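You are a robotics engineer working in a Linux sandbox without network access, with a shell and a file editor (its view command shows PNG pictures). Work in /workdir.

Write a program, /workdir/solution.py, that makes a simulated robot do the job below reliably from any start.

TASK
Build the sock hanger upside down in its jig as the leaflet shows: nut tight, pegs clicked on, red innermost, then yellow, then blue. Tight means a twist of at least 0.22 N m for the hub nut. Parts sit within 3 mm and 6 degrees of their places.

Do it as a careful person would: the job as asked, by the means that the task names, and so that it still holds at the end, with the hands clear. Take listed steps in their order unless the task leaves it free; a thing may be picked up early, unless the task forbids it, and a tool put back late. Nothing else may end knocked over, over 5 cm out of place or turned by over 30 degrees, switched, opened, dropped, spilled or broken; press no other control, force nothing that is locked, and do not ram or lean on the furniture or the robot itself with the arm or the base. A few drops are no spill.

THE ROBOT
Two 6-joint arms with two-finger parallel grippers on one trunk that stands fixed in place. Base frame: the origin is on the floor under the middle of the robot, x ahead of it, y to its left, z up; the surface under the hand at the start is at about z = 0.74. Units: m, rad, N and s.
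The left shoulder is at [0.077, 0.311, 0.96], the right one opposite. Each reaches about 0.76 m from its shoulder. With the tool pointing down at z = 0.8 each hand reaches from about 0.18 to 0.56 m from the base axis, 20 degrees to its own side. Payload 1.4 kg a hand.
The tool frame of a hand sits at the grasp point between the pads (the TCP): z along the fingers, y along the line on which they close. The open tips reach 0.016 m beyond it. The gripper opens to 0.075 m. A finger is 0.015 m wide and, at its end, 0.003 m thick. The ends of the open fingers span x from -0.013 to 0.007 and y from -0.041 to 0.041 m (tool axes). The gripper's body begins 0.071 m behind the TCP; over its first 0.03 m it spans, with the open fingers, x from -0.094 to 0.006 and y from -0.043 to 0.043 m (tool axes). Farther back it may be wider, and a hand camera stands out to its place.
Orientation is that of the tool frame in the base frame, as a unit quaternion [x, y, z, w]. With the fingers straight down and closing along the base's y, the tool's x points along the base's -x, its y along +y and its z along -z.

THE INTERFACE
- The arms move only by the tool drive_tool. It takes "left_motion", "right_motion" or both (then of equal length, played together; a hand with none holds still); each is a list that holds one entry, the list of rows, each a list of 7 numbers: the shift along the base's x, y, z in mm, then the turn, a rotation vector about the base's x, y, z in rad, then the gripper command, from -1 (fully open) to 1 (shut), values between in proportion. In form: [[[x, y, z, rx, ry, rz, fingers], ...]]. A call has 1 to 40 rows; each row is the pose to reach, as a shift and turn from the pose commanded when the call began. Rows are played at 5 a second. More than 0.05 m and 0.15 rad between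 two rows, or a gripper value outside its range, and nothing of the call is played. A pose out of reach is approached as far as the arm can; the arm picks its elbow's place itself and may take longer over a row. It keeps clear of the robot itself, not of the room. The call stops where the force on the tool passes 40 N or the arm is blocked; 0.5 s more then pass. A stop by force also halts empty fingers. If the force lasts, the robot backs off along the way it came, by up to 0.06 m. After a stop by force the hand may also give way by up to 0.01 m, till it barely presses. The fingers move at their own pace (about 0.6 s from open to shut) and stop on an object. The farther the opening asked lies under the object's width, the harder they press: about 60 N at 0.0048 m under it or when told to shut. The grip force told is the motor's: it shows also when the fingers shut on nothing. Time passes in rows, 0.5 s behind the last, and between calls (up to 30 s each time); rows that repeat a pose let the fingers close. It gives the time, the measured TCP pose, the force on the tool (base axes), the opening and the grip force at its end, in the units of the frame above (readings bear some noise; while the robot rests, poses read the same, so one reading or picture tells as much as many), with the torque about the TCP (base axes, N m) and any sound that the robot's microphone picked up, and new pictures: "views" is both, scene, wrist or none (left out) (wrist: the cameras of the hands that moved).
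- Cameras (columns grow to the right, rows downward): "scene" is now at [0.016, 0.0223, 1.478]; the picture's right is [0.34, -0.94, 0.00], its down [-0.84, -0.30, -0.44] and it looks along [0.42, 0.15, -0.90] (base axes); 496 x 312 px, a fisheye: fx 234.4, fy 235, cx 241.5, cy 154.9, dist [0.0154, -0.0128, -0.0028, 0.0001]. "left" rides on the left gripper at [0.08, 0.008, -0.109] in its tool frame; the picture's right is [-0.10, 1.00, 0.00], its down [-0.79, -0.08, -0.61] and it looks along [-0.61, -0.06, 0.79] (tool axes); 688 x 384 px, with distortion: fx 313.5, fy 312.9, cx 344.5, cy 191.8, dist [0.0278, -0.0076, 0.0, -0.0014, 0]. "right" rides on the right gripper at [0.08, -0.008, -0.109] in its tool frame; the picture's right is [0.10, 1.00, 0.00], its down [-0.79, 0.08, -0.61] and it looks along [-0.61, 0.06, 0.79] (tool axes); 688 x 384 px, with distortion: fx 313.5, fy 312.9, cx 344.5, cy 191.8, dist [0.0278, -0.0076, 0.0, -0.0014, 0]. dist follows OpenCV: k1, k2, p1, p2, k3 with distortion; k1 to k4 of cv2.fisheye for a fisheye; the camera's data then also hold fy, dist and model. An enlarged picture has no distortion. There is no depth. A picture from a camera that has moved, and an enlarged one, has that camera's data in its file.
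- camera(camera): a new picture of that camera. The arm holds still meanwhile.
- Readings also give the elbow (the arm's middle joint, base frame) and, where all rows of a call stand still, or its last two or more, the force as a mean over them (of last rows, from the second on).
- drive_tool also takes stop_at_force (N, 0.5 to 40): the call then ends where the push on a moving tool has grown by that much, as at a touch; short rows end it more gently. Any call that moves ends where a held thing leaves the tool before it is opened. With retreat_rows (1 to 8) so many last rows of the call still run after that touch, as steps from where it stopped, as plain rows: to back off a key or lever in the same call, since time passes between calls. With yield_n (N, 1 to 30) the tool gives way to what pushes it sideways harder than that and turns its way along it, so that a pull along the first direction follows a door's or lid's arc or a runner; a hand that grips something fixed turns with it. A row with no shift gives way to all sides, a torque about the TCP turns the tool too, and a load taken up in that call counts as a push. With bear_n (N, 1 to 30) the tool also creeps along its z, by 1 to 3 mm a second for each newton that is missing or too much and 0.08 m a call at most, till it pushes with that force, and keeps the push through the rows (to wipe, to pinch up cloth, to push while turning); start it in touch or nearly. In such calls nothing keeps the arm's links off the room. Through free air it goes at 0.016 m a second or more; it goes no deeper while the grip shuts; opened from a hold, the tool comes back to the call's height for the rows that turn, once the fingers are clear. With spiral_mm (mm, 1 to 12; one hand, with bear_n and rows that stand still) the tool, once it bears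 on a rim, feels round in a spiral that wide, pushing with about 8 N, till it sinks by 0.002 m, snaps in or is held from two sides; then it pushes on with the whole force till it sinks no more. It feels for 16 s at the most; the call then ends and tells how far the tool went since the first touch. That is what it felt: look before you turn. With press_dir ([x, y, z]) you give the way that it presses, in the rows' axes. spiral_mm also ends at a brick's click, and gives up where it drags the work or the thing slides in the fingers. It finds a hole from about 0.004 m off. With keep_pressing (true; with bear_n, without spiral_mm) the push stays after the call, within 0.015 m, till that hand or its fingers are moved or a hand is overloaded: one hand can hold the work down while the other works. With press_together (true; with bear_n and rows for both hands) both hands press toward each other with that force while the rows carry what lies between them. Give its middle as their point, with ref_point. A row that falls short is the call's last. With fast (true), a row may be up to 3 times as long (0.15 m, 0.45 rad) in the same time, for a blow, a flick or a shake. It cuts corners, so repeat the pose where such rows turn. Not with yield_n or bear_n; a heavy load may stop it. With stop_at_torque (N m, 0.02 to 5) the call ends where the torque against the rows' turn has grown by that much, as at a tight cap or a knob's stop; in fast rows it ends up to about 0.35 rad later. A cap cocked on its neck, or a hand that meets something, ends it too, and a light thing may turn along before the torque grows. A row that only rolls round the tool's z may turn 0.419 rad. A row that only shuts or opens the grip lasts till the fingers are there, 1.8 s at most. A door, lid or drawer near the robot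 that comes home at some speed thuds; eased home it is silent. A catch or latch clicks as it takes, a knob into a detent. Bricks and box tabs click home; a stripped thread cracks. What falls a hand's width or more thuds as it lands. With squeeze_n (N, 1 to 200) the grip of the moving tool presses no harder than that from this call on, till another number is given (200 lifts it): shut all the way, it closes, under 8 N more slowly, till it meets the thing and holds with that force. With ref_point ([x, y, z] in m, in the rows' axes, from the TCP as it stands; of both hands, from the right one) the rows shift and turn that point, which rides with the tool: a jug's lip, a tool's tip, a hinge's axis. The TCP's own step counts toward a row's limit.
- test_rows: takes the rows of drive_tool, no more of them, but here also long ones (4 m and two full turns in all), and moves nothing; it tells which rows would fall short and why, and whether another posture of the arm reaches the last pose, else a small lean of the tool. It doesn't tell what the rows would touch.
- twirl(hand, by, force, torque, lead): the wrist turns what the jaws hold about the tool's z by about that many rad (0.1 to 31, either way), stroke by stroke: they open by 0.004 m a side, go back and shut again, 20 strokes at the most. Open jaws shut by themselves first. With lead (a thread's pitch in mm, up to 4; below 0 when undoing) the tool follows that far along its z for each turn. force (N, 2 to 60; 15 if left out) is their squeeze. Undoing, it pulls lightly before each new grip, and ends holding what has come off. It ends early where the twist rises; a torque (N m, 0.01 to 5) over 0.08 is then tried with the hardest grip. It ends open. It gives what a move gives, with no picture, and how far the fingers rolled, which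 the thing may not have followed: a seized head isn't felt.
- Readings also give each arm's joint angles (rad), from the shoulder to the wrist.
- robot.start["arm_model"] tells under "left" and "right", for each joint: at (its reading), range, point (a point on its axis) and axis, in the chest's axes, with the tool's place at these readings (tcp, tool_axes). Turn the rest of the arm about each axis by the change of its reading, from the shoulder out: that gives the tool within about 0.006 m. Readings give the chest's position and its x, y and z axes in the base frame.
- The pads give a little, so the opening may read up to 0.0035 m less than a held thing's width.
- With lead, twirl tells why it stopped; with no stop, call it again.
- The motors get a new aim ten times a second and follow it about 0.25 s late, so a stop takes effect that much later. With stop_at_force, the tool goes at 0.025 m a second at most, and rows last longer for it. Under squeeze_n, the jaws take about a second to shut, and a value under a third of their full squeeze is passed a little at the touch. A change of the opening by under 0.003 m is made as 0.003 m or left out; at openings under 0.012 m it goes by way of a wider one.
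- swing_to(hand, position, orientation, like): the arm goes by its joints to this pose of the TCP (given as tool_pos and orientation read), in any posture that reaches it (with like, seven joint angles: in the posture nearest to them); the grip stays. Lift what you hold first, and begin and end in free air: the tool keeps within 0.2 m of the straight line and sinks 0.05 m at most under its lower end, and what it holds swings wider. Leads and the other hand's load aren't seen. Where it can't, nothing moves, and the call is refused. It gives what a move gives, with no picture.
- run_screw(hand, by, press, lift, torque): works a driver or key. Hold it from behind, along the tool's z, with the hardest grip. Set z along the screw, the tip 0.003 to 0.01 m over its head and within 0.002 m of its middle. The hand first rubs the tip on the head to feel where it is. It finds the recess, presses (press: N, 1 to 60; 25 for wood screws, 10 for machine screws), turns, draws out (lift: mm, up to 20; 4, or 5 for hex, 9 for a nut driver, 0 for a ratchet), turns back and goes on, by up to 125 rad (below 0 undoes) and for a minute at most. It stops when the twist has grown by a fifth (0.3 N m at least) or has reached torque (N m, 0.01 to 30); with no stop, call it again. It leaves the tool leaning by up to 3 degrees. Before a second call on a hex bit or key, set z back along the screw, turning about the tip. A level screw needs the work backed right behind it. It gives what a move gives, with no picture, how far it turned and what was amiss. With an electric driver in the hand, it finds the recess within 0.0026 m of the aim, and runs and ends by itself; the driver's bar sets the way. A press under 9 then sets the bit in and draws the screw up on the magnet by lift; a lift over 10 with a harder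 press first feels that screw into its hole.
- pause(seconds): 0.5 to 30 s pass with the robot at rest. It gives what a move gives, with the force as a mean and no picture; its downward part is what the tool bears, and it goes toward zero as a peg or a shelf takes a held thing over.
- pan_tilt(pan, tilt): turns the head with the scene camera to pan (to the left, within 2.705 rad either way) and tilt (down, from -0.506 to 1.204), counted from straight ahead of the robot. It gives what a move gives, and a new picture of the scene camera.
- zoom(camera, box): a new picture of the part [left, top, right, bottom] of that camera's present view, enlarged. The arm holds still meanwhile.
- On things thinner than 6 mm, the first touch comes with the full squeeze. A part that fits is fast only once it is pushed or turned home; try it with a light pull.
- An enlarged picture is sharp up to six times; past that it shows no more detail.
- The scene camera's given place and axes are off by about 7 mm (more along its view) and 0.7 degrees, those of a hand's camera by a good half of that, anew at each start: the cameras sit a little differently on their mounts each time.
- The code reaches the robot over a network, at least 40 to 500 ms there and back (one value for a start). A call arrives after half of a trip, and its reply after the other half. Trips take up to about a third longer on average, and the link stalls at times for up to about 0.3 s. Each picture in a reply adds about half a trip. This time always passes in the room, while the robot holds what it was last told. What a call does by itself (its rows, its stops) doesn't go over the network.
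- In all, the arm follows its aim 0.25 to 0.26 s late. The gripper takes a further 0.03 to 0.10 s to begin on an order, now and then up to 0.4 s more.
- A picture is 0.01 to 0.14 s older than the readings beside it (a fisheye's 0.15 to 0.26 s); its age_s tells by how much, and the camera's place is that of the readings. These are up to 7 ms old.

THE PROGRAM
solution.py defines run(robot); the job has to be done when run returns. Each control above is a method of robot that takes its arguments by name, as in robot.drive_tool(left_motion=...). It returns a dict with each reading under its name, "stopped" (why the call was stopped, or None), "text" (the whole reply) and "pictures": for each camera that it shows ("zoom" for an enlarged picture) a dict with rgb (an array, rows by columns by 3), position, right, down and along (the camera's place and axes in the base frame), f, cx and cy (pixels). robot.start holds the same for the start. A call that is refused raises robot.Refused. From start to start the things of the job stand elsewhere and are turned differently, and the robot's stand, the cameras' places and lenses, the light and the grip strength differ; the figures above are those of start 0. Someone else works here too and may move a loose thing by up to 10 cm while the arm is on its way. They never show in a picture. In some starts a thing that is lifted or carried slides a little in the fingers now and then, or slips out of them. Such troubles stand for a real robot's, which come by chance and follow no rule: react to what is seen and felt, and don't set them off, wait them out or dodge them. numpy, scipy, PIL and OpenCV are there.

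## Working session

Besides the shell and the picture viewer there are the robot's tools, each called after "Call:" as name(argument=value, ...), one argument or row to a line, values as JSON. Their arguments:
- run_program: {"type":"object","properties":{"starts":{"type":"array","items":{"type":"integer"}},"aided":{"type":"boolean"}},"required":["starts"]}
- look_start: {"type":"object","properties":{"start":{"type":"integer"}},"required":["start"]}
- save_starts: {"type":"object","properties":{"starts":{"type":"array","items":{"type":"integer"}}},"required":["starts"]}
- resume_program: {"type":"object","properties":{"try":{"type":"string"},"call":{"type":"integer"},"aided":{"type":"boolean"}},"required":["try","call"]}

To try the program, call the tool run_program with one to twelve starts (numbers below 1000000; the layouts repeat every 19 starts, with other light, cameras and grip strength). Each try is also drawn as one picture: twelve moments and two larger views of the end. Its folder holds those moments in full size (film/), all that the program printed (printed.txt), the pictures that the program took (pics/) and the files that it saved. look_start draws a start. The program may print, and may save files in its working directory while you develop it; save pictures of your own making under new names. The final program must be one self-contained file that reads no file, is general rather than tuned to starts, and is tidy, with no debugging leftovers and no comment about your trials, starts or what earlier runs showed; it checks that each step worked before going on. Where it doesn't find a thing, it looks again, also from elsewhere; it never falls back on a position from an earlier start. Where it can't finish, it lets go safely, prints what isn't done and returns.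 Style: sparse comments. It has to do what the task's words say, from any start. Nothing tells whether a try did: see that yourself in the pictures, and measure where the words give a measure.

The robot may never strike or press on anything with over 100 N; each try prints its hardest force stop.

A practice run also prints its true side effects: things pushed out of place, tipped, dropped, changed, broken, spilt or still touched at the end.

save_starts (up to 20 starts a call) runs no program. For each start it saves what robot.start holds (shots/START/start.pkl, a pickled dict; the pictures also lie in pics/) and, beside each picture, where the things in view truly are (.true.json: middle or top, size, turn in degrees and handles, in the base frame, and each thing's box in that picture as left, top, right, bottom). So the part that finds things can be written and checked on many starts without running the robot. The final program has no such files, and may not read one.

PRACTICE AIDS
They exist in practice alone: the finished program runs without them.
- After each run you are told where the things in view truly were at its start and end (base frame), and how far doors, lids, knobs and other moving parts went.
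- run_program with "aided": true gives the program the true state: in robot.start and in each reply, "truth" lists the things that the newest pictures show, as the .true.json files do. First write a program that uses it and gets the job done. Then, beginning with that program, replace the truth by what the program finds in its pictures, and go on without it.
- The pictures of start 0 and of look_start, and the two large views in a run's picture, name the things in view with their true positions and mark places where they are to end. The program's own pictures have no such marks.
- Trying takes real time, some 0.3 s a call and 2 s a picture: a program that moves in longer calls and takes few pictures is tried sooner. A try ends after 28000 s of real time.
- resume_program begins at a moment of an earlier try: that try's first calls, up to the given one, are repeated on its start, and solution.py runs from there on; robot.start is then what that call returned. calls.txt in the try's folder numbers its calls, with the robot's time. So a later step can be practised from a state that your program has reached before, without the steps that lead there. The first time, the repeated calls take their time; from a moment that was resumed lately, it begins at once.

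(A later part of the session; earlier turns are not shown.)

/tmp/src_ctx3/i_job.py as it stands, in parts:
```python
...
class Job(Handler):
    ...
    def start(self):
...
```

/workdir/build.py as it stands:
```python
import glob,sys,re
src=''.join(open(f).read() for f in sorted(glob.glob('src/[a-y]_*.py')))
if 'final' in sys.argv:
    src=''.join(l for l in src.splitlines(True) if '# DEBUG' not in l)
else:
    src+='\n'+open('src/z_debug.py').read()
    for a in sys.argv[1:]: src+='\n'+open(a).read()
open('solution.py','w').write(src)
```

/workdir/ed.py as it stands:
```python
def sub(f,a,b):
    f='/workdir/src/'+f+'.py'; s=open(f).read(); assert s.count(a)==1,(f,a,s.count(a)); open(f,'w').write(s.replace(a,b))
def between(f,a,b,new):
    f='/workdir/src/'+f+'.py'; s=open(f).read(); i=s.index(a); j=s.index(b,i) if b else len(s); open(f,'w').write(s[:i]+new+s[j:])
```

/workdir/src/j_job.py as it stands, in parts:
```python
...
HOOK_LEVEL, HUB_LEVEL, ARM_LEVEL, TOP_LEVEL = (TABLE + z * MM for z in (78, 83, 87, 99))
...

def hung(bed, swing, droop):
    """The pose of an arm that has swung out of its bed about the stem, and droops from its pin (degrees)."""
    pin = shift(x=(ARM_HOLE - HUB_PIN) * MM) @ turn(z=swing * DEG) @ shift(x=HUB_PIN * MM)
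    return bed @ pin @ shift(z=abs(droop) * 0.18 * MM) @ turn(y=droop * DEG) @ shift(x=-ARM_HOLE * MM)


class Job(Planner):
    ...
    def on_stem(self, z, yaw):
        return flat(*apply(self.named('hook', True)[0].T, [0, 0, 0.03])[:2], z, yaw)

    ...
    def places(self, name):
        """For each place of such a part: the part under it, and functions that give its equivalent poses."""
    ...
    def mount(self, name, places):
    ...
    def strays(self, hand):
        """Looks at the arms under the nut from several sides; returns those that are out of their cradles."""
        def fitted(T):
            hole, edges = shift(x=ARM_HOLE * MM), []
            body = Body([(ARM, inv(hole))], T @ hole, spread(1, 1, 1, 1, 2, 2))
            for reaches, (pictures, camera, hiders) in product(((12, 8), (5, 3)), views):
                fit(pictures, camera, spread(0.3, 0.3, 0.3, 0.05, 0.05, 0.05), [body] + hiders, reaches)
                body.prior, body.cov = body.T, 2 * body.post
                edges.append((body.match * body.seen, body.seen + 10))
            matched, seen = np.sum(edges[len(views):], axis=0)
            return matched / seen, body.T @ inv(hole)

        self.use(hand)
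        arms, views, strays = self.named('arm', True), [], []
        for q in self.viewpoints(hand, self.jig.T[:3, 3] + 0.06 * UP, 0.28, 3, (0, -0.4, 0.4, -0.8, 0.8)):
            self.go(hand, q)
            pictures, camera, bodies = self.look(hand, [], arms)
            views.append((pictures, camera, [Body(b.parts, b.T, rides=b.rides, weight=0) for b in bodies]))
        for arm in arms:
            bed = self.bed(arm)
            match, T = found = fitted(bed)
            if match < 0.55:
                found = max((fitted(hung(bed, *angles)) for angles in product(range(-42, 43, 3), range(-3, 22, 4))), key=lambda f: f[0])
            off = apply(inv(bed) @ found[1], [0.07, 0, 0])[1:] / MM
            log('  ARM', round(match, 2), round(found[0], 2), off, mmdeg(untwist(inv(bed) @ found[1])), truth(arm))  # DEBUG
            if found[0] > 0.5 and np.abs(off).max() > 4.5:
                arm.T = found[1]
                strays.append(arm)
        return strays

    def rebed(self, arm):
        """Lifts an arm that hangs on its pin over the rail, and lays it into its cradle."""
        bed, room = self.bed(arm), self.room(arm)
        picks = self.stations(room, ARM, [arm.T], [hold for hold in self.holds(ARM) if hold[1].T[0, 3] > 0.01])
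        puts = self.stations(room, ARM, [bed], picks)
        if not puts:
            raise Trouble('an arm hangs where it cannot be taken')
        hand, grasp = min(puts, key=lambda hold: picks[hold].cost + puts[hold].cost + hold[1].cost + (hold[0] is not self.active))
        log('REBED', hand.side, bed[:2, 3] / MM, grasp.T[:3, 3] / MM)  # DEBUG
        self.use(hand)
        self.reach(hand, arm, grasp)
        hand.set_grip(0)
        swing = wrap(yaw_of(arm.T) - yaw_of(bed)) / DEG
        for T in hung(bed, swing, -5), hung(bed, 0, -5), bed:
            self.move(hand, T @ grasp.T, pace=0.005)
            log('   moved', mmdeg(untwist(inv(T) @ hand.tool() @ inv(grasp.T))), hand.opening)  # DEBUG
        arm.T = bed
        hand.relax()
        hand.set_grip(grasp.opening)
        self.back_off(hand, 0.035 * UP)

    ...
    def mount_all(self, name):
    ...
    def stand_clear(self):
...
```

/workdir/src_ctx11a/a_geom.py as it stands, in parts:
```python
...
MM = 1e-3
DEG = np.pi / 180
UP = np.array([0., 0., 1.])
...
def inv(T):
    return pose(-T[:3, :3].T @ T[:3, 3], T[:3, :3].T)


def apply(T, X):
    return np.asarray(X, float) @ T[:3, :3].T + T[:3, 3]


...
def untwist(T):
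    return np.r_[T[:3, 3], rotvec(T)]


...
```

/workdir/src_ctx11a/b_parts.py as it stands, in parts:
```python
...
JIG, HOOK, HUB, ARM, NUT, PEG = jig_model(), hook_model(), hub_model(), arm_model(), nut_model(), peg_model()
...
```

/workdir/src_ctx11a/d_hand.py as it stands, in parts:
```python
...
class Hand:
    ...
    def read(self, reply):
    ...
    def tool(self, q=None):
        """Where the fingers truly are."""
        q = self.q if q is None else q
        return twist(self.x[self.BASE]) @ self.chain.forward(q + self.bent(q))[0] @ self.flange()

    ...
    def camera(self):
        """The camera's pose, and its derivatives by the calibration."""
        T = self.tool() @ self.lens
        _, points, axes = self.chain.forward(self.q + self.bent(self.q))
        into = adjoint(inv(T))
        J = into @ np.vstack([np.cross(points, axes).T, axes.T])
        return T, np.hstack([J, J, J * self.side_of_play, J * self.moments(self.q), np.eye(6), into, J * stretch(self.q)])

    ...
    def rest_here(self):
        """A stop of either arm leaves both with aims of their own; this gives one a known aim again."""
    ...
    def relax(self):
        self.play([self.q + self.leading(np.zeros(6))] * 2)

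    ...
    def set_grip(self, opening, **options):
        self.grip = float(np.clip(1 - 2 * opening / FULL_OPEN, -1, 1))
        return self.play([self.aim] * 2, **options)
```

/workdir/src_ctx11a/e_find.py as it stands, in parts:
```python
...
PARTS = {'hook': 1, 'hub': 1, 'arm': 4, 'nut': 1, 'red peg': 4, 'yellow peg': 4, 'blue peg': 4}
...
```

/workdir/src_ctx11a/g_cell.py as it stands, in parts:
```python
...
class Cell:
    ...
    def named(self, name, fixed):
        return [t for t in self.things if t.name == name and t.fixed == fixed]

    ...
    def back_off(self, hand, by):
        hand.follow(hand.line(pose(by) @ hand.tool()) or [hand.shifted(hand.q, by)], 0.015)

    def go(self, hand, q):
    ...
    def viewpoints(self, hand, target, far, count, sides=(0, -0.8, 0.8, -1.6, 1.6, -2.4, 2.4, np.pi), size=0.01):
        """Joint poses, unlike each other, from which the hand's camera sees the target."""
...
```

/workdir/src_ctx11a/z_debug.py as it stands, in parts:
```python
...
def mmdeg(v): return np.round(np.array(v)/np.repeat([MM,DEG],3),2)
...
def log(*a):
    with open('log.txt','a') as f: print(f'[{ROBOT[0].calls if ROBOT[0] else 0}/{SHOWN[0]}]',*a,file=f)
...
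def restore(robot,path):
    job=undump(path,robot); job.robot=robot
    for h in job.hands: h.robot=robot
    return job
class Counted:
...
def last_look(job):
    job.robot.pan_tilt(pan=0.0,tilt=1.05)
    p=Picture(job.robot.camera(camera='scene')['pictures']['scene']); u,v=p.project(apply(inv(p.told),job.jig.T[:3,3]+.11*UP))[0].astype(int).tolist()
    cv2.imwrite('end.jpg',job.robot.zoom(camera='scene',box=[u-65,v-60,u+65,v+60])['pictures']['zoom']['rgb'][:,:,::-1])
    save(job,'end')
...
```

```bash
cd /workdir && grep -E 'SAVED|TROUBLE|nut z|PLACED nut' runs/033_start12/log.txt | sed -n 6,30p | cut -c1-120; cat > t/s78d.py <<'E'
def tell(robot,j,tag):
    robot.camera(camera='scene')
    print(tag,'|'.join(f"{t['name'][-3:]} {np.round(np.array(t['centre'])*1000)} y{t['yaw']:.0f} t{t['tilt']}" for t in robot.truth if t['name'].split()[-1] in('arm','hook','hub','nut')))
def run(robot):
    robot=Counted(robot,240); D='/workdir/runs/036_start78/'
    j=restore(robot,D+'state_218.pkl')
    hand=[h for h in j.hands if h.side=='right'][0]; j.active=hand
    hand.read(robot.start); hand.grip=1.0; hand.held=None
    hand.rest_here(); hand.relax(); hand.set_grip(.05,squeeze_n=200); j.back_off(hand,.04*UP)
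    nut=j.named('nut',False)[0]; nut.T=j.on_stem(TOP_LEVEL+7*MM,0)
    rebed=j.rebed
    def r(arm): rebed(arm); tell(robot,j,'rebed')
    j.rebed=r
    j.mount('nut',j.places('nut'))
    del j.rebed
    j.stand_clear(); last_look(j)
E
python3 build.py t/s78d.py
```

```text
[132/36] SAVED 132 call 132 sim 252.2 real 449 cpu 53
[156/44] SAVED 156 call 156 sim 292.9 real 518 cpu 57
[187/54] SAVED 187 call 187 sim 345.0 real 609 cpu 61
[217/62] SAVED 217 call 217 sim 393.4 real 699 cpu 64
[230/65] TROUBLE Lost test drop
[230/65] SAVED 230 call 230 sim 422.3 real 742 cpu 68
[268/74]   nut z 7.2 
[288/76]   nut z 5.14 
[308/78]   nut z 3.0 
[328/80]   nut z 1.22 
[336/82]   nut z 1.01 
[372/84]   nut z 1.72 
[410/86]   nut z 2.0 
[448/88]   nut z 3.25 
[480/90]   PLACED nut [ 0.73  0.34  3.73 -1.4   1.33  1.46] 0.68 457 
[483/92]   PLACED nut [ 0.17  0.32  3.53 -1.46  1.52  0.3 ] 0.72 331 
[486/94]   PLACED nut [ 0.19  0.16  2.17 -1.7   1.37  0.18] 0.76 309 
[486/94] SAVED 486 call 486 sim 954.6 real 2239 cpu 84
[506/99] SAVED 506 call 506 sim 1000.0 real 2347 cpu 91
[533/106] SAVED 533 call 533 sim 1052.5 real 2484 cpu 98
[659/135] TROUBLE Trouble the red peg would not go on
[659/135] SAVED 659 call 659 sim 1253.8 real 3026 cpu 121
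[753/154] SAVED 753 call 753 sim 1402.8 real 3620 cpu 144
[870/185] TROUBLE Trouble the red peg would not go on
[870/185] SAVED 870 call 870 sim 1575.7 real 4419 cpu 167
```

Call:
resume_program(
  try="036_start78",
  call=240,
  aided=true,
)

```text
start 78: the program ran to its end; ended at 858 s after 148 calls; force stops 0; side effects: none; picture: runs/041_start78/film.png
truly, at the start (base frame, m): hanger hook middle [0.21, 0.095, 0.751], turned -6.0 degrees; hanger hub middle [0.269, -0.081, 0.747], turned -6.0 degrees; hanger arm middle [0.452, 0.271, 0.75], turned -1.0 degrees; hanger arm middle [0.214, -0.301, 0.75], turned -80.0 degrees; hanger arm middle [0.307, 0.376, 0.75], turned -164.0 degrees; hanger arm middle [0.416, -0.609, 0.75], turned 97.0 degrees; hub nut middle [0.364, -0.234, 0.75], turned 120.0 degrees; hanger peg middle [0.442, 0.122, 0.791], turned -32.0 degrees; hanger peg middle [0.502, -0.303, 0.791], turned 3.0 degrees; hanger peg middle [0.455, -0.261, 0.791], turned 3.0 degrees; hanger peg middle [0.396, 0.047, 0.791], turned -32.0 degrees; hanger peg middle [0.46, -0.349, 0.791], turned 3.0 degrees; hanger peg middle [0.381, 0.109, 0.791], turned -32.0 degrees; hanger peg middle [0.505, -0.347, 0.791], turned 3.0 degrees; hanger peg middle [0.358, 0.071, 0.791], turned -32.0 degrees; hanger peg middle [0.5, -0.259, 0.791], turned 3.0 degrees
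truly, at the end (base frame, m): hanger hub middle [0.373, -0.065, 0.83], turned -45.0 degrees; hanger arm middle [0.437, -0.004, 0.837], turned 44.0 degrees; hanger arm middle [0.436, -0.129, 0.837], turned -45.0 degrees; hanger arm middle [0.309, -0.001, 0.837], turned 134.0 degrees; hanger arm middle [0.31, -0.128, 0.837], turned -135.0 degrees; hub nut middle [0.373, -0.065, 0.856], turned 172.0 degrees; hanger peg middle [0.442, 0.122, 0.791], turned -32.0 degrees; hanger peg middle [0.502, -0.303, 0.791], turned 3.0 degrees; hanger peg middle [0.455, -0.261, 0.791], turned 3.0 degrees; hanger peg middle [0.396, 0.047, 0.791], turned -32.0 degrees; hanger peg middle [0.46, -0.349, 0.791], turned 3.0 degrees; hanger peg middle [0.381, 0.109, 0.791], turned -32.0 degrees; hanger peg middle [0.505, -0.347, 0.791], turned 3.0 degrees; hanger peg middle [0.358, 0.071, 0.791], turned -32.0 degrees; hanger peg middle [0.5, -0.259, 0.791], turned 3.0 degrees; hanger peg middle [0.457, -0.305, 0.791], turned 3.0 degrees
rebed hub [372. -64. 831.] y-40 t1|arm [428.   6. 827.] y52 t10|arm [ 442. -119.  821.] y-37 t18|arm [301.  -9. 827.] y143 t10|arm [ 311. -130.  842.] y-134 t3|nut [372. -64. 856.] y173 t1
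rebed hub [373. -65. 831.] y-40 t0|arm [433.   2. 842.] y47 t3|arm [ 443. -119.  819.] y-37 t19|arm [302.  -9. 827.] y143 t11|arm [ 311. -130.  842.] y-134 t3|nut [373. -65. 856.] y173 t0
rebed hub [375. -64. 831.] y-42 t0|arm [434.   3. 842.] y48 t3|arm [ 444. -119.  819.] y-38 t19|arm [311.  -2. 838.] y135 t0|arm [ 315. -130.  842.] y-132 t3|nut [374. -65. 856.] y174 t0
rebed hub [375. -64. 831.] y-42 t0|arm [434.   3. 842.] y48 t3|arm [ 445. -120.  833.] y-38 t6|arm [311.  -2. 838.] y135 t0|arm [ 315. -130.  842.] y-132 t3|nut [374. -64. 856.] y174 t0
rebed hub [374. -63. 831.] y-42 t1|arm [433.   3. 842.] y48 t3|arm [ 444. -119.  832.] y-38 t6|arm [310.  -1. 838.] y135 t0|arm [ 311. -127.  838.] y-135 t1|nut [373. -63. 856.] y174 t1
rebed hub [373. -65. 830.] y-46 t0|arm [434.   1. 842.] y48 t3|arm [ 435. -128.  837.] y-45 t0|arm [310.  -1. 837.] y134 t0|arm [ 310. -128.  837.] y-134 t0|nut [373. -65. 856.] y172 t0
rebed hub [373. -65. 830.] y-45 t0|arm [437.  -4. 837.] y44 t0|arm [ 436. -129.  837.] y-45 t0|arm [309.  -1. 837.] y134 t0|arm [ 310. -128.  837.] y-135 t0|nut [373. -65. 856.] y172 t0
```

```bash
cd /workdir && grep -v CREPT runs/041_start78/log.txt | grep -E 'ARM|REBED|moved|at grasp|SAVED|TROUBLE|STOP' | sed 's/TRUE.*//' | tr -s ' ' | cut -c1-130
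```

```text
[250/3] ARM 0.22 0.74 [ 30.16 -39.67] [ -6.15 17.08 -17.54 -1.94 18.36 11.28] 
[250/3] ARM 0.27 0.52 [ 21.94 -21.5 ] [-1.68 12.01 -9.62 -0.21 9.79 8.21] 
[250/3] ARM 0.21 0.77 [ 24.94 -21.1 ] [-3.48 13.38 -9.8 -1.83 9.17 9.7 ] 
[250/3] ARM 0.29 0.76 [ 31.01 -39.01] [ -4.81 17.38 -17.38 -1.47 17.98 11.65] 
[255/5] at grasp [ 0.03 0.54 -0.98 -0.1 -0.7 0.12] 1
[264/8] ARM 0.21 0.76 [ 30.18 -39.6 ] [ -6.12 17.09 -17.54 -1.97 18.29 11.29] 
[264/8] ARM 0.28 0.54 [ 21.94 -20.74] [-1.35 12.04 -9.52 -0.41 9.23 8.2 ] 
[264/8] ARM 0.21 0.77 [ 24.85 -21.24] [-3.43 13.31 -9.9 -1.69 9.23 9.67] 
[264/8] ARM 0.29 0.76 [ 31.1 -39.12] [ -4.79 17.47 -17.46 -1.5 17.99 11.66] 
[264/8] REBED right [ 310.76 -122.55] [20. 0. 21.]
[268/10] at grasp [ 0.89 -0.5 0.5 0.28 0.22 0.39] 0
[271/10] moved [ 0.72 0.77 0.33 -0. 0.09 -0.45] 0.013
[272/10] moved [ 1.25 1.77 -0.72 0.09 -0.04 0.93] 0.013
[273/10] moved [ 1.21 0.66 2.65 0.47 -0.2 0.33] 0.013
[277/10] REBED right [438.04 4.71] [15.03 0. 20.01]
[282/12] at grasp [-0.71 0.12 -1.97 1.78 -0.27 -0.97] 1
[285/12] moved [ 0.81 0.39 -1.15 0.05 0.19 -0.02] 0.013
[286/12] moved [-0.01 3.82 -1.27 0.25 0.14 2.01] 0.013
[287/12] moved [ 0.05 3.84 8.4 0.57 -0.43 2. ] 0.013
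[291/12] REBED right [310.42 5.75] [20. 0. 21.]
[298/14] at grasp [-0.15 -0.89 -0.95 -0.01 0.44 -0.11] 3
[300/14] moved [ 0.16 -1.19 1.27 -0.13 0.12 0.16] 0.013
[301/14] moved [-0.5 -1.66 1.26 -0.41 0.18 0.64] 0.013
[302/14] moved [-0.29 -1.83 1.98 -0.7 -0.26 0.59] 0.013
[306/14] REBED right [ 437.66 -121.55] [16.64 0. 20.56]
[313/16] at grasp [ 1.34 0.91 -0.47 0.78 -0.05 -0.26] 3
[316/16] moved [-0.75 0.86 -7.43 -0.24 0.62 -0.34] 0.0128
[317/16] moved [-1.52 11.49 -7.03 1.57 0.17 5.06] 0.0128
[318/16] moved [-1.67 11.95 0.15 1.77 -1.36 4.49] 0.0132
[328/19] ARM 0.39 0.74 [8.25 8.11] [-2.54 5.39 4.14 -0.08 -3.26 2.34] 
[328/19] ARM 0.2 0.49 [11.59 8.33] [ 1.11 6.27 4.28 0.69 -3.29 4.38] 
[328/19] ARM 0.72 0.72 [0.8 0.26] [-1.36 -0.46 0.16 -1.07 -0.09 1.03] 
[328/19] ARM 0.41 0.75 [ 22.31 -11.53] [-0.5 13.11 -4.85 0.06 5.49 7.56] 
[328/19] REBED right [ 310.76 -122.55] [21.7 0. 20.89]
[333/21] at grasp [ 0.37 -1.01 -1.14 1.21 0.1 -0.42] 1
[335/21] moved [-2.35 1.17 0.9 0.2 0.58 -0.51] 0.013
[336/21] moved [-2.41 1.6 0.91 0.09 0.51 -0.26] 0.013
[337/21] moved [-2.44 0.55 0.97 0.43 0.23 0.16] 0.013
[341/21] REBED right [ 437.66 -121.55] [16.64 0. 20.56]
[351/23] at grasp [-0.09 -0.4 2.2 0.65 -0.14 0.73] 6
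[353/23] moved [-0.62 0.43 -2.34 0.18 0.54 -0.96] 0.013
[354/23] moved [-0.7 -0.42 -1.86 -0.19 -0.13 -0.41] 0.0132
[355/23] moved [-0.3 0.05 0.22 0.11 -0.12 -0.03] 0.0132
[365/26] ARM 0.71 0.71 [ 0.58 -0.34] [-0.99 -0.01 -0.31 -0.08 0.02 0.49] 
[365/26] ARM 0.25 0.5 [10.32 8.2 ] [ 0.2 5.2 4.21 0.52 -3.25 4.21] 
[365/26] ARM 0.72 0.72 [1.1 0.03] [-0.19 0.36 -0.12 -1.27 -0.13 0.61] 
[365/26] ARM 0.75 0.75 [ 0.52 -0.16] [-0.52 0.34 -0.25 0.9 -0.07 0.15] 
[365/26] REBED right [438.04 4.71] [15.03 0. 20.01]
[370/28] at grasp [-0.62 -1.28 -1.1 0.05 -0.13 -0.13] 1
[372/28] moved [ 1.68 -1.58 0.39 -0.08 -0.22 -0.07] 0.013
[373/28] moved [ 0.87 0.73 0.01 -0.2 -0.08 0.07] 0.013
[374/28] moved [ 0.26 -0.01 0.56 -0.18 -0.18 -0.08] 0.013
[384/31] ARM 0.71 0.71 [ 0.51 -0.23] [-0.6 0.2 -0.28 -0.14 -0.04 0.25] 
[384/31] ARM 0.55 0.55 [-0.56 -0.35] [ 0.05 -0.26 -0.53 0.08 -0.15 -0.25] 
[384/31] ARM 0.71 0.71 [1.03 0.06] [-0.12 0.56 -0.15 -1.28 -0.17 0.38] 
[384/31] ARM 0.76 0.76 [ 0.7 -0.19] [ 0.15 0.45 -0.28 0.83 -0.07 0.21] 
[388/31] SAVED end call 388 sim 858.0 real 910 cpu 96
```

```bash
cd /workdir && cat > /tmp/e.py <<'E'
from ed import *
between('j_job','''            match, T = found = fitted(bed)
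''','''        return strays
''','''            found = [fitted(hung(bed, *angles)) for angles in product(range(-42, 43, 3), range(-4, 22, 4))]
            match, T = max(found, key=lambda f: f[0] + 0.14 * bedded(f[1], bed))
            log('  ARM', *[round(max([0] + [f[0] for f in found if bedded(f[1], bed) == b]), 2) for b in (1, 0)], mmdeg(untwist(inv(bed) @ T)))  # DEBUG
            if match > 0.42 and not bedded(T, bed):
                arm.T = T
                strays.append(arm)
            elif not bedded(arm.T, bed):
                arm.T = bed
''')
sub('j_job','''def hung(bed''','''def bedded(T, bed):
    return np.abs(apply(inv(bed) @ T, [0.07, 0, 0])[1:]).max() < 4.5 * MM


def hung(bed''')
sub('j_job','hung(bed, swing, -5), hung(bed, 0, -5)','hung(bed, swing, -5.5), hung(bed, 0, -5.5)')
E
python3 - < /tmp/e.py; grep -n -A16 'bed = self.bed(arm)' src/j_job.py | head -24
cat > t/s78e.py <<'E'
def run(robot):
    n,D=(343,'/workdir/runs/036_start78/') if robot.start['clock']<900 else (486,'/workdir/runs/033_start12/')
    robot=Counted(robot,n)
    j=restore(robot,D+f'state_{n}.pkl')
    j.named('nut',True)[0].fixed=False
    j.mount_all('nut')
    j.mount('red peg',j.places('red peg'))
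    j.stand_clear(); last_look(j)
E
python3 build.py t/s78e.py
```

```text
489:            bed = self.bed(arm)
490-            found = [fitted(hung(bed, *angles)) for angles in product(range(-42, 43, 3), range(-4, 22, 4))]
491-            match, T = max(found, key=lambda f: f[0] + 0.14 * bedded(f[1], bed))
492-            log('  ARM', *[round(max([0] + [f[0] for f in found if bedded(f[1], bed) == b]), 2) for b in (1, 0)], mmdeg(untwist(inv(bed) @ T)))  # DEBUG
493-            if match > 0.42 and not bedded(T, bed):
494-                arm.T = T
495-                strays.append(arm)
496-            elif not bedded(arm.T, bed):
497-                arm.T = bed
498-        return strays
499-
500-    def rebed(self, arm):
501-        """Lifts an arm that hangs on its pin over the rail, and lays it into its cradle."""
502-        bed, room = self.bed(arm), self.room(arm)
503-        picks = self.stations(room, ARM, [arm.T], [hold for hold in self.holds(ARM) if hold[1].T[0, 3] > 0.01])
504-        puts = self.stations(room, ARM, [bed], picks)
505-        if not puts:
```

Call:
resume_program(
  try="033_start12",
  call=486,
  aided=true,
)

```text
start 12: the program ran to its end; ended at 1455 s after 157 calls; force stops 0; side effects: none; picture: runs/042_start12/film.png
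truly, at the start (base frame, m): hanger hook middle [0.222, 0.147, 0.751], turned -4.0 degrees; hanger hub middle [0.477, -0.19, 0.747], turned 50.0 degrees; hanger arm middle [0.303, 0.384, 0.75], turned -32.0 degrees; hanger arm middle [0.465, -0.405, 0.75], turned -1.0 degrees; hanger arm middle [0.543, 0.181, 0.75], turned -92.0 degrees; hanger arm middle [0.493, -0.496, 0.75], turned -173.0 degrees; hub nut middle [0.369, -0.159, 0.75], turned 94.0 degrees; hanger peg middle [0.395, 0.254, 0.791], turned -11.0 degrees; hanger peg middle [0.385, -0.3, 0.791], turned 8.0 degrees; hanger peg middle [0.334, -0.263, 0.791], turned 8.0 degrees; hanger peg middle [0.378, 0.167, 0.791], turned -11.0 degrees; hanger peg middle [0.346, -0.35, 0.791], turned 8.0 degrees; hanger peg middle [0.342, 0.219, 0.791], turned -11.0 degrees; hanger peg middle [0.391, -0.344, 0.791], turned 8.0 degrees; hanger peg middle [0.334, 0.176, 0.791], turned -11.0 degrees; hanger peg middle [0.379, -0.257, 0.791], turned 8.0 degrees
truly, at the end (base frame, m): hanger hook middle [0.383, -0.012, 0.803], turned 136.0 degrees; hanger hub middle [0.384, -0.012, 0.83], turned 45.0 degrees; hanger arm middle [0.445, 0.053, 0.837], turned 48.0 degrees; hanger arm middle [0.318, 0.048, 0.837], turned 138.0 degrees; hanger arm middle [0.449, -0.073, 0.837], turned -42.0 degrees; hanger arm middle [0.323, -0.079, 0.837], turned -132.0 degrees; hub nut middle [0.383, -0.012, 0.849], turned 154.0 degrees; hanger peg middle [0.395, 0.254, 0.791], turned -11.0 degrees; hanger peg middle [0.385, -0.3, 0.791], turned 8.0 degrees; hanger peg middle [0.334, -0.263, 0.791], turned 8.0 degrees; hanger peg middle [0.378, 0.167, 0.791], turned -11.0 degrees; hanger peg middle [0.346, -0.35, 0.791], turned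 8.0 degrees; hanger peg middle [0.342, 0.219, 0.791], turned -11.0 degrees; hanger peg middle [0.435, -0.06, 0.876], turned 138.0 degrees; hanger peg middle [0.334, 0.176, 0.791], turned -11.0 degrees; hanger peg middle [0.379, -0.257, 0.791], turned 8.0 degrees
```

```bash
cd /workdir && grep -v CREPT runs/042_start12/log.txt | grep -E 'ARM|REBED|moved|SAVED|TROUBLE|STOP|stroke|nut z|twist|PLACED|MISSED' | sed 's/mine.*//' | tr -s ' ' | cut -c1-130
```

```text
[492/3] ARM 0.41 0.63 [-0.45 -6.15 5.83 -3.38 -1.49 -2.86]
[492/3] ARM 0.66 0.36 [ 0.04 -0.36 1.8 -2.68 1.05 1.14]
[492/3] ARM 0 0.54 [-0.05 -8.32 5.84 2.04 -1.52 -5.73]
[492/3] ARM 0.72 0.52 [ 0.53 -0.32 1.57 3.71 1.21 0.24]
[497/5] stroke 0 opening 0.0496 [ 0.82 -1.41 -0.74 -1.55 0.18 0. ]
[503/5] stroke 1 opening 0.0308 [-1.6 2.88 -0.52 0.53 0.27 -0. ]
[509/5] stroke 1 opening 0.0308 [-1.53 3.5 -2.51 0.56 0.29 -0. ]
[515/5] stroke 0 opening 0.0308 [-1.67 0.63 -3.7 -0.07 0.38 0. ]
[530/8] ARM 0.63 0.59 [ 0.4 -1.66 -0.15 -3.03 0.04 0.19]
[530/8] ARM 0.69 0.42 [-0.47 -0.88 -0.15 -0.81 -0.14 0.76]
[530/8] ARM 0 0.56 [ 1.32 -1.27 3.91 -1.35 -2.54 -1.35]
[530/8] ARM 0.74 0.52 [-0.43 0.59 -0.26 2.06 0.05 -0.11]
[530/8] REBED right [439.27 53.13] [15.03 0. 20.01]
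[539/10] moved [ 1.25 1.9 -1.25 0.22 0.25 0.36] 0.0132
[540/10] moved [ 1.21 -0.24 -0.67 0.23 -0.19 0.03] 0.0132
[541/10] moved [-0.35 -0.65 1.47 -0.16 -0.31 -0.04] 0.013
[550/13] ARM 0.67 0.62 [ 0.32 -1.43 -0.16 -2.03 0.03 0.11]
[550/13] ARM 0.69 0.42 [-0.14 -0.53 -0.23 -0.58 -0.12 0.42]
[550/13] ARM 0.54 0.33 [ 0.01 -0.74 -0.43 1.55 -0.02 0.1 ]
[550/13] ARM 0.74 0.55 [-0.12 0.1 -0.35 1.96 0.08 0.53]
[550/13] SAVED 550 call 550 sim 1171.5 real 2899 cpu 78
[556/16] ARM 0.66 0.6 [ 0.3 -1.47 -0.17 -2.74 -0.06 0.26]
[556/16] ARM 0.69 0.42 [-0.04 -0.58 -0.27 -0.69 -0.17 0.45]
[556/16] ARM 0.52 0.34 [ 0.27 -0.61 -0.56 1.77 -0.13 0.09]
[556/16] ARM 0.74 0.55 [-0.01 0.02 -0.33 1.91 -0.01 0.46]
[564/18] stroke 180 opening 0.031 [ 0.21 -1.57 0.15 -0.38 -0.24 -0. ]
[569/20] nut z 2.57 TRUE [0.384, -0.013, 0.851] yaw -31.0 tilt 0 
[572/20] stroke 180 opening 0.0312 [ 0.02 -2.28 -1.46 -0.53 0.23 0. ]
[578/20] stroke 180 opening 0.0312 [-0.02 -1.46 -1.76 -0.5 0.4 0. ]
[583/20] STOP stopped in row 38 (right hand): the torque grew by the amount asked; the commanded pose is now the measured one []
[584/20] stroke 159 opening 0.0312 [ 0.31 0.35 -3.12 -0.13 -0.06 -0. ]
[589/22] nut z 0.92 TRUE [0.384, -0.013, 0.849] yaw 174.0 tilt 0 
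[593/22] twist 0.04 [0.03, 0.0, 0.14] 0.0292
[594/22] twist 0.15 [-0.04, 0.17, 0.3] 0.0292
[595/22] twist 0.16 [-0.09, 0.19, 0.28] 0.029
[596/22] twist 0.21 [-0.13, 0.15, 0.37] 0.029
[597/22] twist 0.2 [-0.02, -0.04, 0.35] 0.029
[598/22] twist 0.31 [-0.05, 0.11, 0.42] 0.029
[599/22] twist 0.32 [-0.04, -0.01, 0.46] 0.029
[600/22] twist 0.38 [0.02, 0.17, 0.57] 0.029
[601/22] twist 0.44 [-0.06, 0.13, 0.54] 0.0288
[606/24] PLACED nut [-0.6 -0.94 -0.32 -0.05 -0.11 0.71] 0.67 407 TRUE [0.383, -0.012, 0.849] yaw 154.0 tilt 0 
[612/27] ARM 0.65 0.59 [ 1.26 -1.25 -0.03 -2.36 -0.04 0.95]
[612/27] ARM 0.69 0.38 [-0.48 -1.28 -0.1 -0.9 -0.11 1.42]
[612/27] ARM 0.55 0.41 [ 1.1 0.48 -0.43 0.54 0.12 0.18]
[612/27] ARM 0.75 0.51 [-1.8 0.32 -0.17 2.01 0.01 0.42]
[612/27] SAVED 612 call 612 sim 1373.2 real 3379 cpu 128
[643/32] SAVED end call 643 sim 1454.8 real 3550 cpu 134
```

```bash
cd /workdir && cat > /tmp/e.py <<'E'
from ed import *
sub('j_job','0.28, 3, (0, -0.4, 0.4, -0.8, 0.8))','0.28, 3, (0, -0.6, 0.6, -1.2, 1.2))')
E
python3 - < /tmp/e.py
python3 build.py; timeout 500 python3 feas.py runs/028_start18 2>&1 | tail -5 | cut -c1-200; python3 build.py
```

```text
                        ~~~~~~~~~~~^^^^^^
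  File "/workdir/src/j_job.py", line 486, in strays
    pictures, camera, bodies = self.look(hand, [], arms)
    ^^^^^^^^^^^^^^^^^^^^^^^^
TypeError: cannot unpack non-iterable NoneType object
```

```bash
cd /workdir && cat feas.py | head -50
```

```text
"""Dry run of the planner with an ideal robot (no vision)."""
from dev import *
import dev,traceback
np.set_printoptions(precision=1)
V='-v' in sys.argv
def dry(d):
    c,_=offline(d); out=[]; rows=[0]
    def lg(*a):
        if V: print(*a)
        if a[0]=='MOUNT': out.append(f"{a[1][0]}:{a[2][0]}{a[-1]}")
        if a[0] in('DETOUR','TROUBLE'): out.append('<'+' '.join(map(str,a))+'>')
    dev.log=lg; dev.mishap=lambda *a:0; dev.truth=lambda *a:''; dev.save=lambda *a:0; c.robot.calls=0; c.robot.Refused=KeyError
    def play(s,aims,**o):
        rows[0]+=len(aims)+4; s.before=s.q; s.aim=aims[-1]; s.q=np.clip(aims[-1],s.chain.low,s.chain.high)
        s.opening=(1-s.grip)/2*FULL_OPEN if s.grip<1 else s.w; s.snaps+=1
    Hand.rest_here=lambda s:0; Hand.play=play; Hand.pressing=lambda s,*a:np.zeros(6)
    for h in c.hands: h.lead[:]=0
    def look(hand,subjects,movers,close=None,rough=False):
        for b in subjects: b.match,b.seen,b.post=1,100,b.cov*.1
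    c.look=look; c.find_loose=lambda *a:0; c.survey_again=lambda *a:c.use(None)
    pick=c.pick
    def pk(h,t,g): h.w=g.width; pick(h,t,g)
    c.pick=pk
    def sd(hand,nut,yaw,span):
        nut.T=c.on_stem(TOP_LEVEL,0); c.arc(hand,nut,(yaw,0),(yaw-span,0),(yaw-span,.017),(yaw,.017)); out.append(f'span{span/DEG:.0f}')
    c.screw_down=sd
    return c,out,rows
if __name__=='__main__':
  print({k:len(GRASPS[m]) for k,m in dict(hook=HOOK,hub=HUB,nut=NUT,arm=ARM,peg=PEG).items()})
  for d in sys.argv[1:]:
    if d=='-v': continue
    t0=time.time(); c,out,rows=dry(d)
    try:
        for n in PARTS: c.mount_all(n)
    except (Trouble,Hopeless) as e: out.append('FAILED '+str(e))
    print(d[9:],' '.join(out)[:700],'sim',rows[0]//5,'cpu',round(time.time()-t0),flush=True)
```

```bash
cd /workdir && cat > /tmp/e.py <<'E'
from ed import *
sub('j_job','''                edges.append((body.match * body.seen, body.seen + 10))
            matched, seen = np.sum(edges[len(views):], axis=0)''','''                edges.append((body.match * body.seen, body.seen))
            matched, seen = np.sum(edges[len(views):] + [(0, 30)], axis=0)''')
E
python3 - < /tmp/e.py
python3 - <<'E'
s=open('/workdir/feas.py').read()
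s=s.replace("    c.screw_down=sd\n","""    c.screw_down=sd
    def st(hand):
        qs=c.viewpoints(hand, c.jig.T[:3, 3] + 0.06 * UP, 0.28, 3, (0, -0.6, 0.6, -1.2, 1.2))
        for q in qs: c.go(hand,q)
        out.append('views'+str([round(np.arctan2(*((hand.tool(q)@hand.lens)[:2,3]-c.jig.T[:2,3])[::-1])/DEG) for q in qs])); return []
    c.strays=st
""").replace("for n in PARTS: c.mount_all(n)","for n in list(PARTS)[:4 if '-n' in sys.argv else 9]: c.mount_all(n)").replace("if d=='-v'","if d[0]=='-'")
open('/workdir/feas.py','w').write(s)
E
python3 build.py; ls -d runs/036_start* runs/035_start* | tr '\n' ' '; (timeout 550 python3 feas.py -n runs/036_start* 2>&1 | sed 's/ h:.* n:/ n:/' | cut -c1-200 > /tmp/f1.txt &  timeout 550 python3 feas.py -n runs/03[34]_start* 2>&1 | sed 's/ h:.* n:/ n:/' | cut -c1-200 > /tmp/f2.txt; wait); cat /tmp/f1.txt /tmp/f2.txt
```

```text
runs/035_start12 runs/036_start75 runs/036_start78 runs/036_start83 runs/036_start84 runs/036_start85 runs/036_start86 runs/036_start87 runs/036_start88 runs/036_start89 runs/036_start91 runs/036_start92 runs/036_start94 {'hook': 418, 'hub': 51, 'nut': 16, 'arm': 125, 'peg': 54}
Traceback (most recent call last):
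  File "/workdir/feas.py", line 39, in <module>
    for n in list(PARTS)[:4 if '-n' in sys.argv else 9]: c.mount_all(n)
                                                         ~~~~~~~~~~~^^^
  File "/workdir/src/j_job.py", line 542, in mount_all
    places = [(base, poses) for base, poses in self.places(name)
                                               ~~~~~~~~~~~^^^^^^
  File "/workdir/src/j_job.py", line 212, in places
    yaws = yaw_of(self.jig.T) + np.arange(4) * np.pi / 2
                  ^^^^^^^^^^
AttributeError: 'NoneType' object has no attribute 'T'
{'hook': 418, 'hub': 51, 'nut': 16, 'arm': 125, 'peg': 54}
Traceback (most recent call last):
  File "/workdir/feas.py", line 39, in <module>
    for n in list(PARTS)[:4 if '-n' in sys.argv else 9]: c.mount_all(n)
                                                         ~~~~~~~~~~~^^^
  File "/workdir/src/j_job.py", line 542, in mount_all
    places = [(base, poses) for base, poses in self.places(name)
                                               ~~~~~~~~~~~^^^^^^
  File "/workdir/src/j_job.py", line 212, in places
    yaws = yaw_of(self.jig.T) + np.arange(4) * np.pi / 2
                  ^^^^^^^^^^
AttributeError: 'NoneType' object has no attribute 'T'
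```

```bash
cd /workdir && grep -n -A14 'def offline' dev.py; ls runs/036_start75 | head -30 | tr '\n' ' '
```

```text
99:def offline(d):
100-    n=int(d.split('start')[1])%19
101-    class R: start=pickle.load(open(f'/workdir/shots/{n}/start.pkl','rb'))
102-    c=Job(R); pics=[load(f) for f in sorted(glob.glob(d+'/pics/*zoom.png'))]; pics=[p for p in pics if p.h==496][:4]
103-    if os.path.exists(d+'/survey.pkl'):
104-        sv=pickle.load(open(d+'/survey.pkl','rb')); c.things=[Thing(KINDS[k],T) for k,T in sv['things']]; c.jig=c.things[0]; c.board=sv['board']; c.laid_out=np.vstack([s for t in c.things for s in t.solids()]); c.table=np.vstack([c.laid_out+[x,y,0] for x in(-.03,.2) for y in(-.1,.1)])
105-    for h in c.hands: h.q=PARKED.copy(); h.aim=h.q.copy()
106-    return c,pics
calls.txt d end.jpg film film.png log.txt npics pics printed.txt solution.py state_114.pkl state_145.pkl state_154.pkl state_195.pkl state_201.pkl state_277.pkl state_286.pkl state_364.pkl state_389.pkl state_393.pkl state_397.pkl state_412.pkl state_478.pkl state_508.pkl state_638.pkl state_658.pkl state_678.pkl state_700.pkl state_723.pkl state_745.pkl 
```

```bash
cd /workdir && ls runs/*/survey.pkl | sed 's,/survey.pkl,,' | awk -F start '{l=$2%19; if(!(l in s)){s[l]=1; print $0}}' > /tmp/dirs; wc -l /tmp/dirs; (timeout 560 python3 feas.py -n $(sed -n '1~2p' /tmp/dirs) 2>&1 | sed 's/ h:.* n:/ n:/' | cut -c1-200 > /tmp/f1.txt &  timeout 560 python3 feas.py -n $(sed -n '2~2p' /tmp/dirs) 2>&1 | sed 's/ h:.* n:/ n:/' | cut -c1-200 > /tmp/f2.txt; wait); cat /tmp/f1.txt /tmp/f2.txt
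```

```text
19 /tmp/dirs
{'hook': 418, 'hub': 51, 'nut': 16, 'arm': 125, 'peg': 54}
start15 n:r8 span180 views[-157, 134, -89] sim 287 cpu 76
start2 n:r8 span180 views[-143, -74, 149] sim 276 cpu 59
start4 n:r30 span135 views[-143, 148, -74] sim 272 cpu 27
start10 n:r8 span180 views[-137, -68, 154] sim 270 cpu 25
start6 n:l8 span180 views[136, -155, 67] sim 261 cpu 26
start8 n:r38 span135 views[-140, 151, -71] sim 300 cpu 53
start11 n:l15 span180 views[138, -153, 69] sim 259 cpu 24
start13 n:r8 span180 views[-148, -79, 144] sim 296 cpu 42
start16 n:r7 span180 views[-147, -78, 144] sim 268 cpu 26
start18 n:r8 span180 views[-144, -75, 148] sim 290 cpu 51
{'hook': 418, 'hub': 51, 'nut': 16, 'arm': 125, 'peg': 54}
start20 n:r15 span165 views[-145, -76, 146] sim 271 cpu 28
start3 n:r30 span135 views[-142, 149, -73] sim 276 cpu 26
start0 n:r8 span180 views[-152, 140, -83] sim 272 cpu 27
start5 n:r8 span180 views[-153, -85, 138] sim 293 cpu 69
start7 n:r8 span180 views[-150, -81, 142] sim 297 cpu 78
start9 n:r30 span135 views[-143, 149, -74] sim 274 cpu 27
start12 n:r8 span180 views[-138, -69, 153] sim 266 cpu 25
start14 n:r8 span180 views[-141, 150, -72] sim 271 cpu 28
start17 n:r8 span180 views[-144, -75, 148] sim 253 cpu 25
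```

```bash
cd /workdir && python3 build.py
```

```text
(no output)
```

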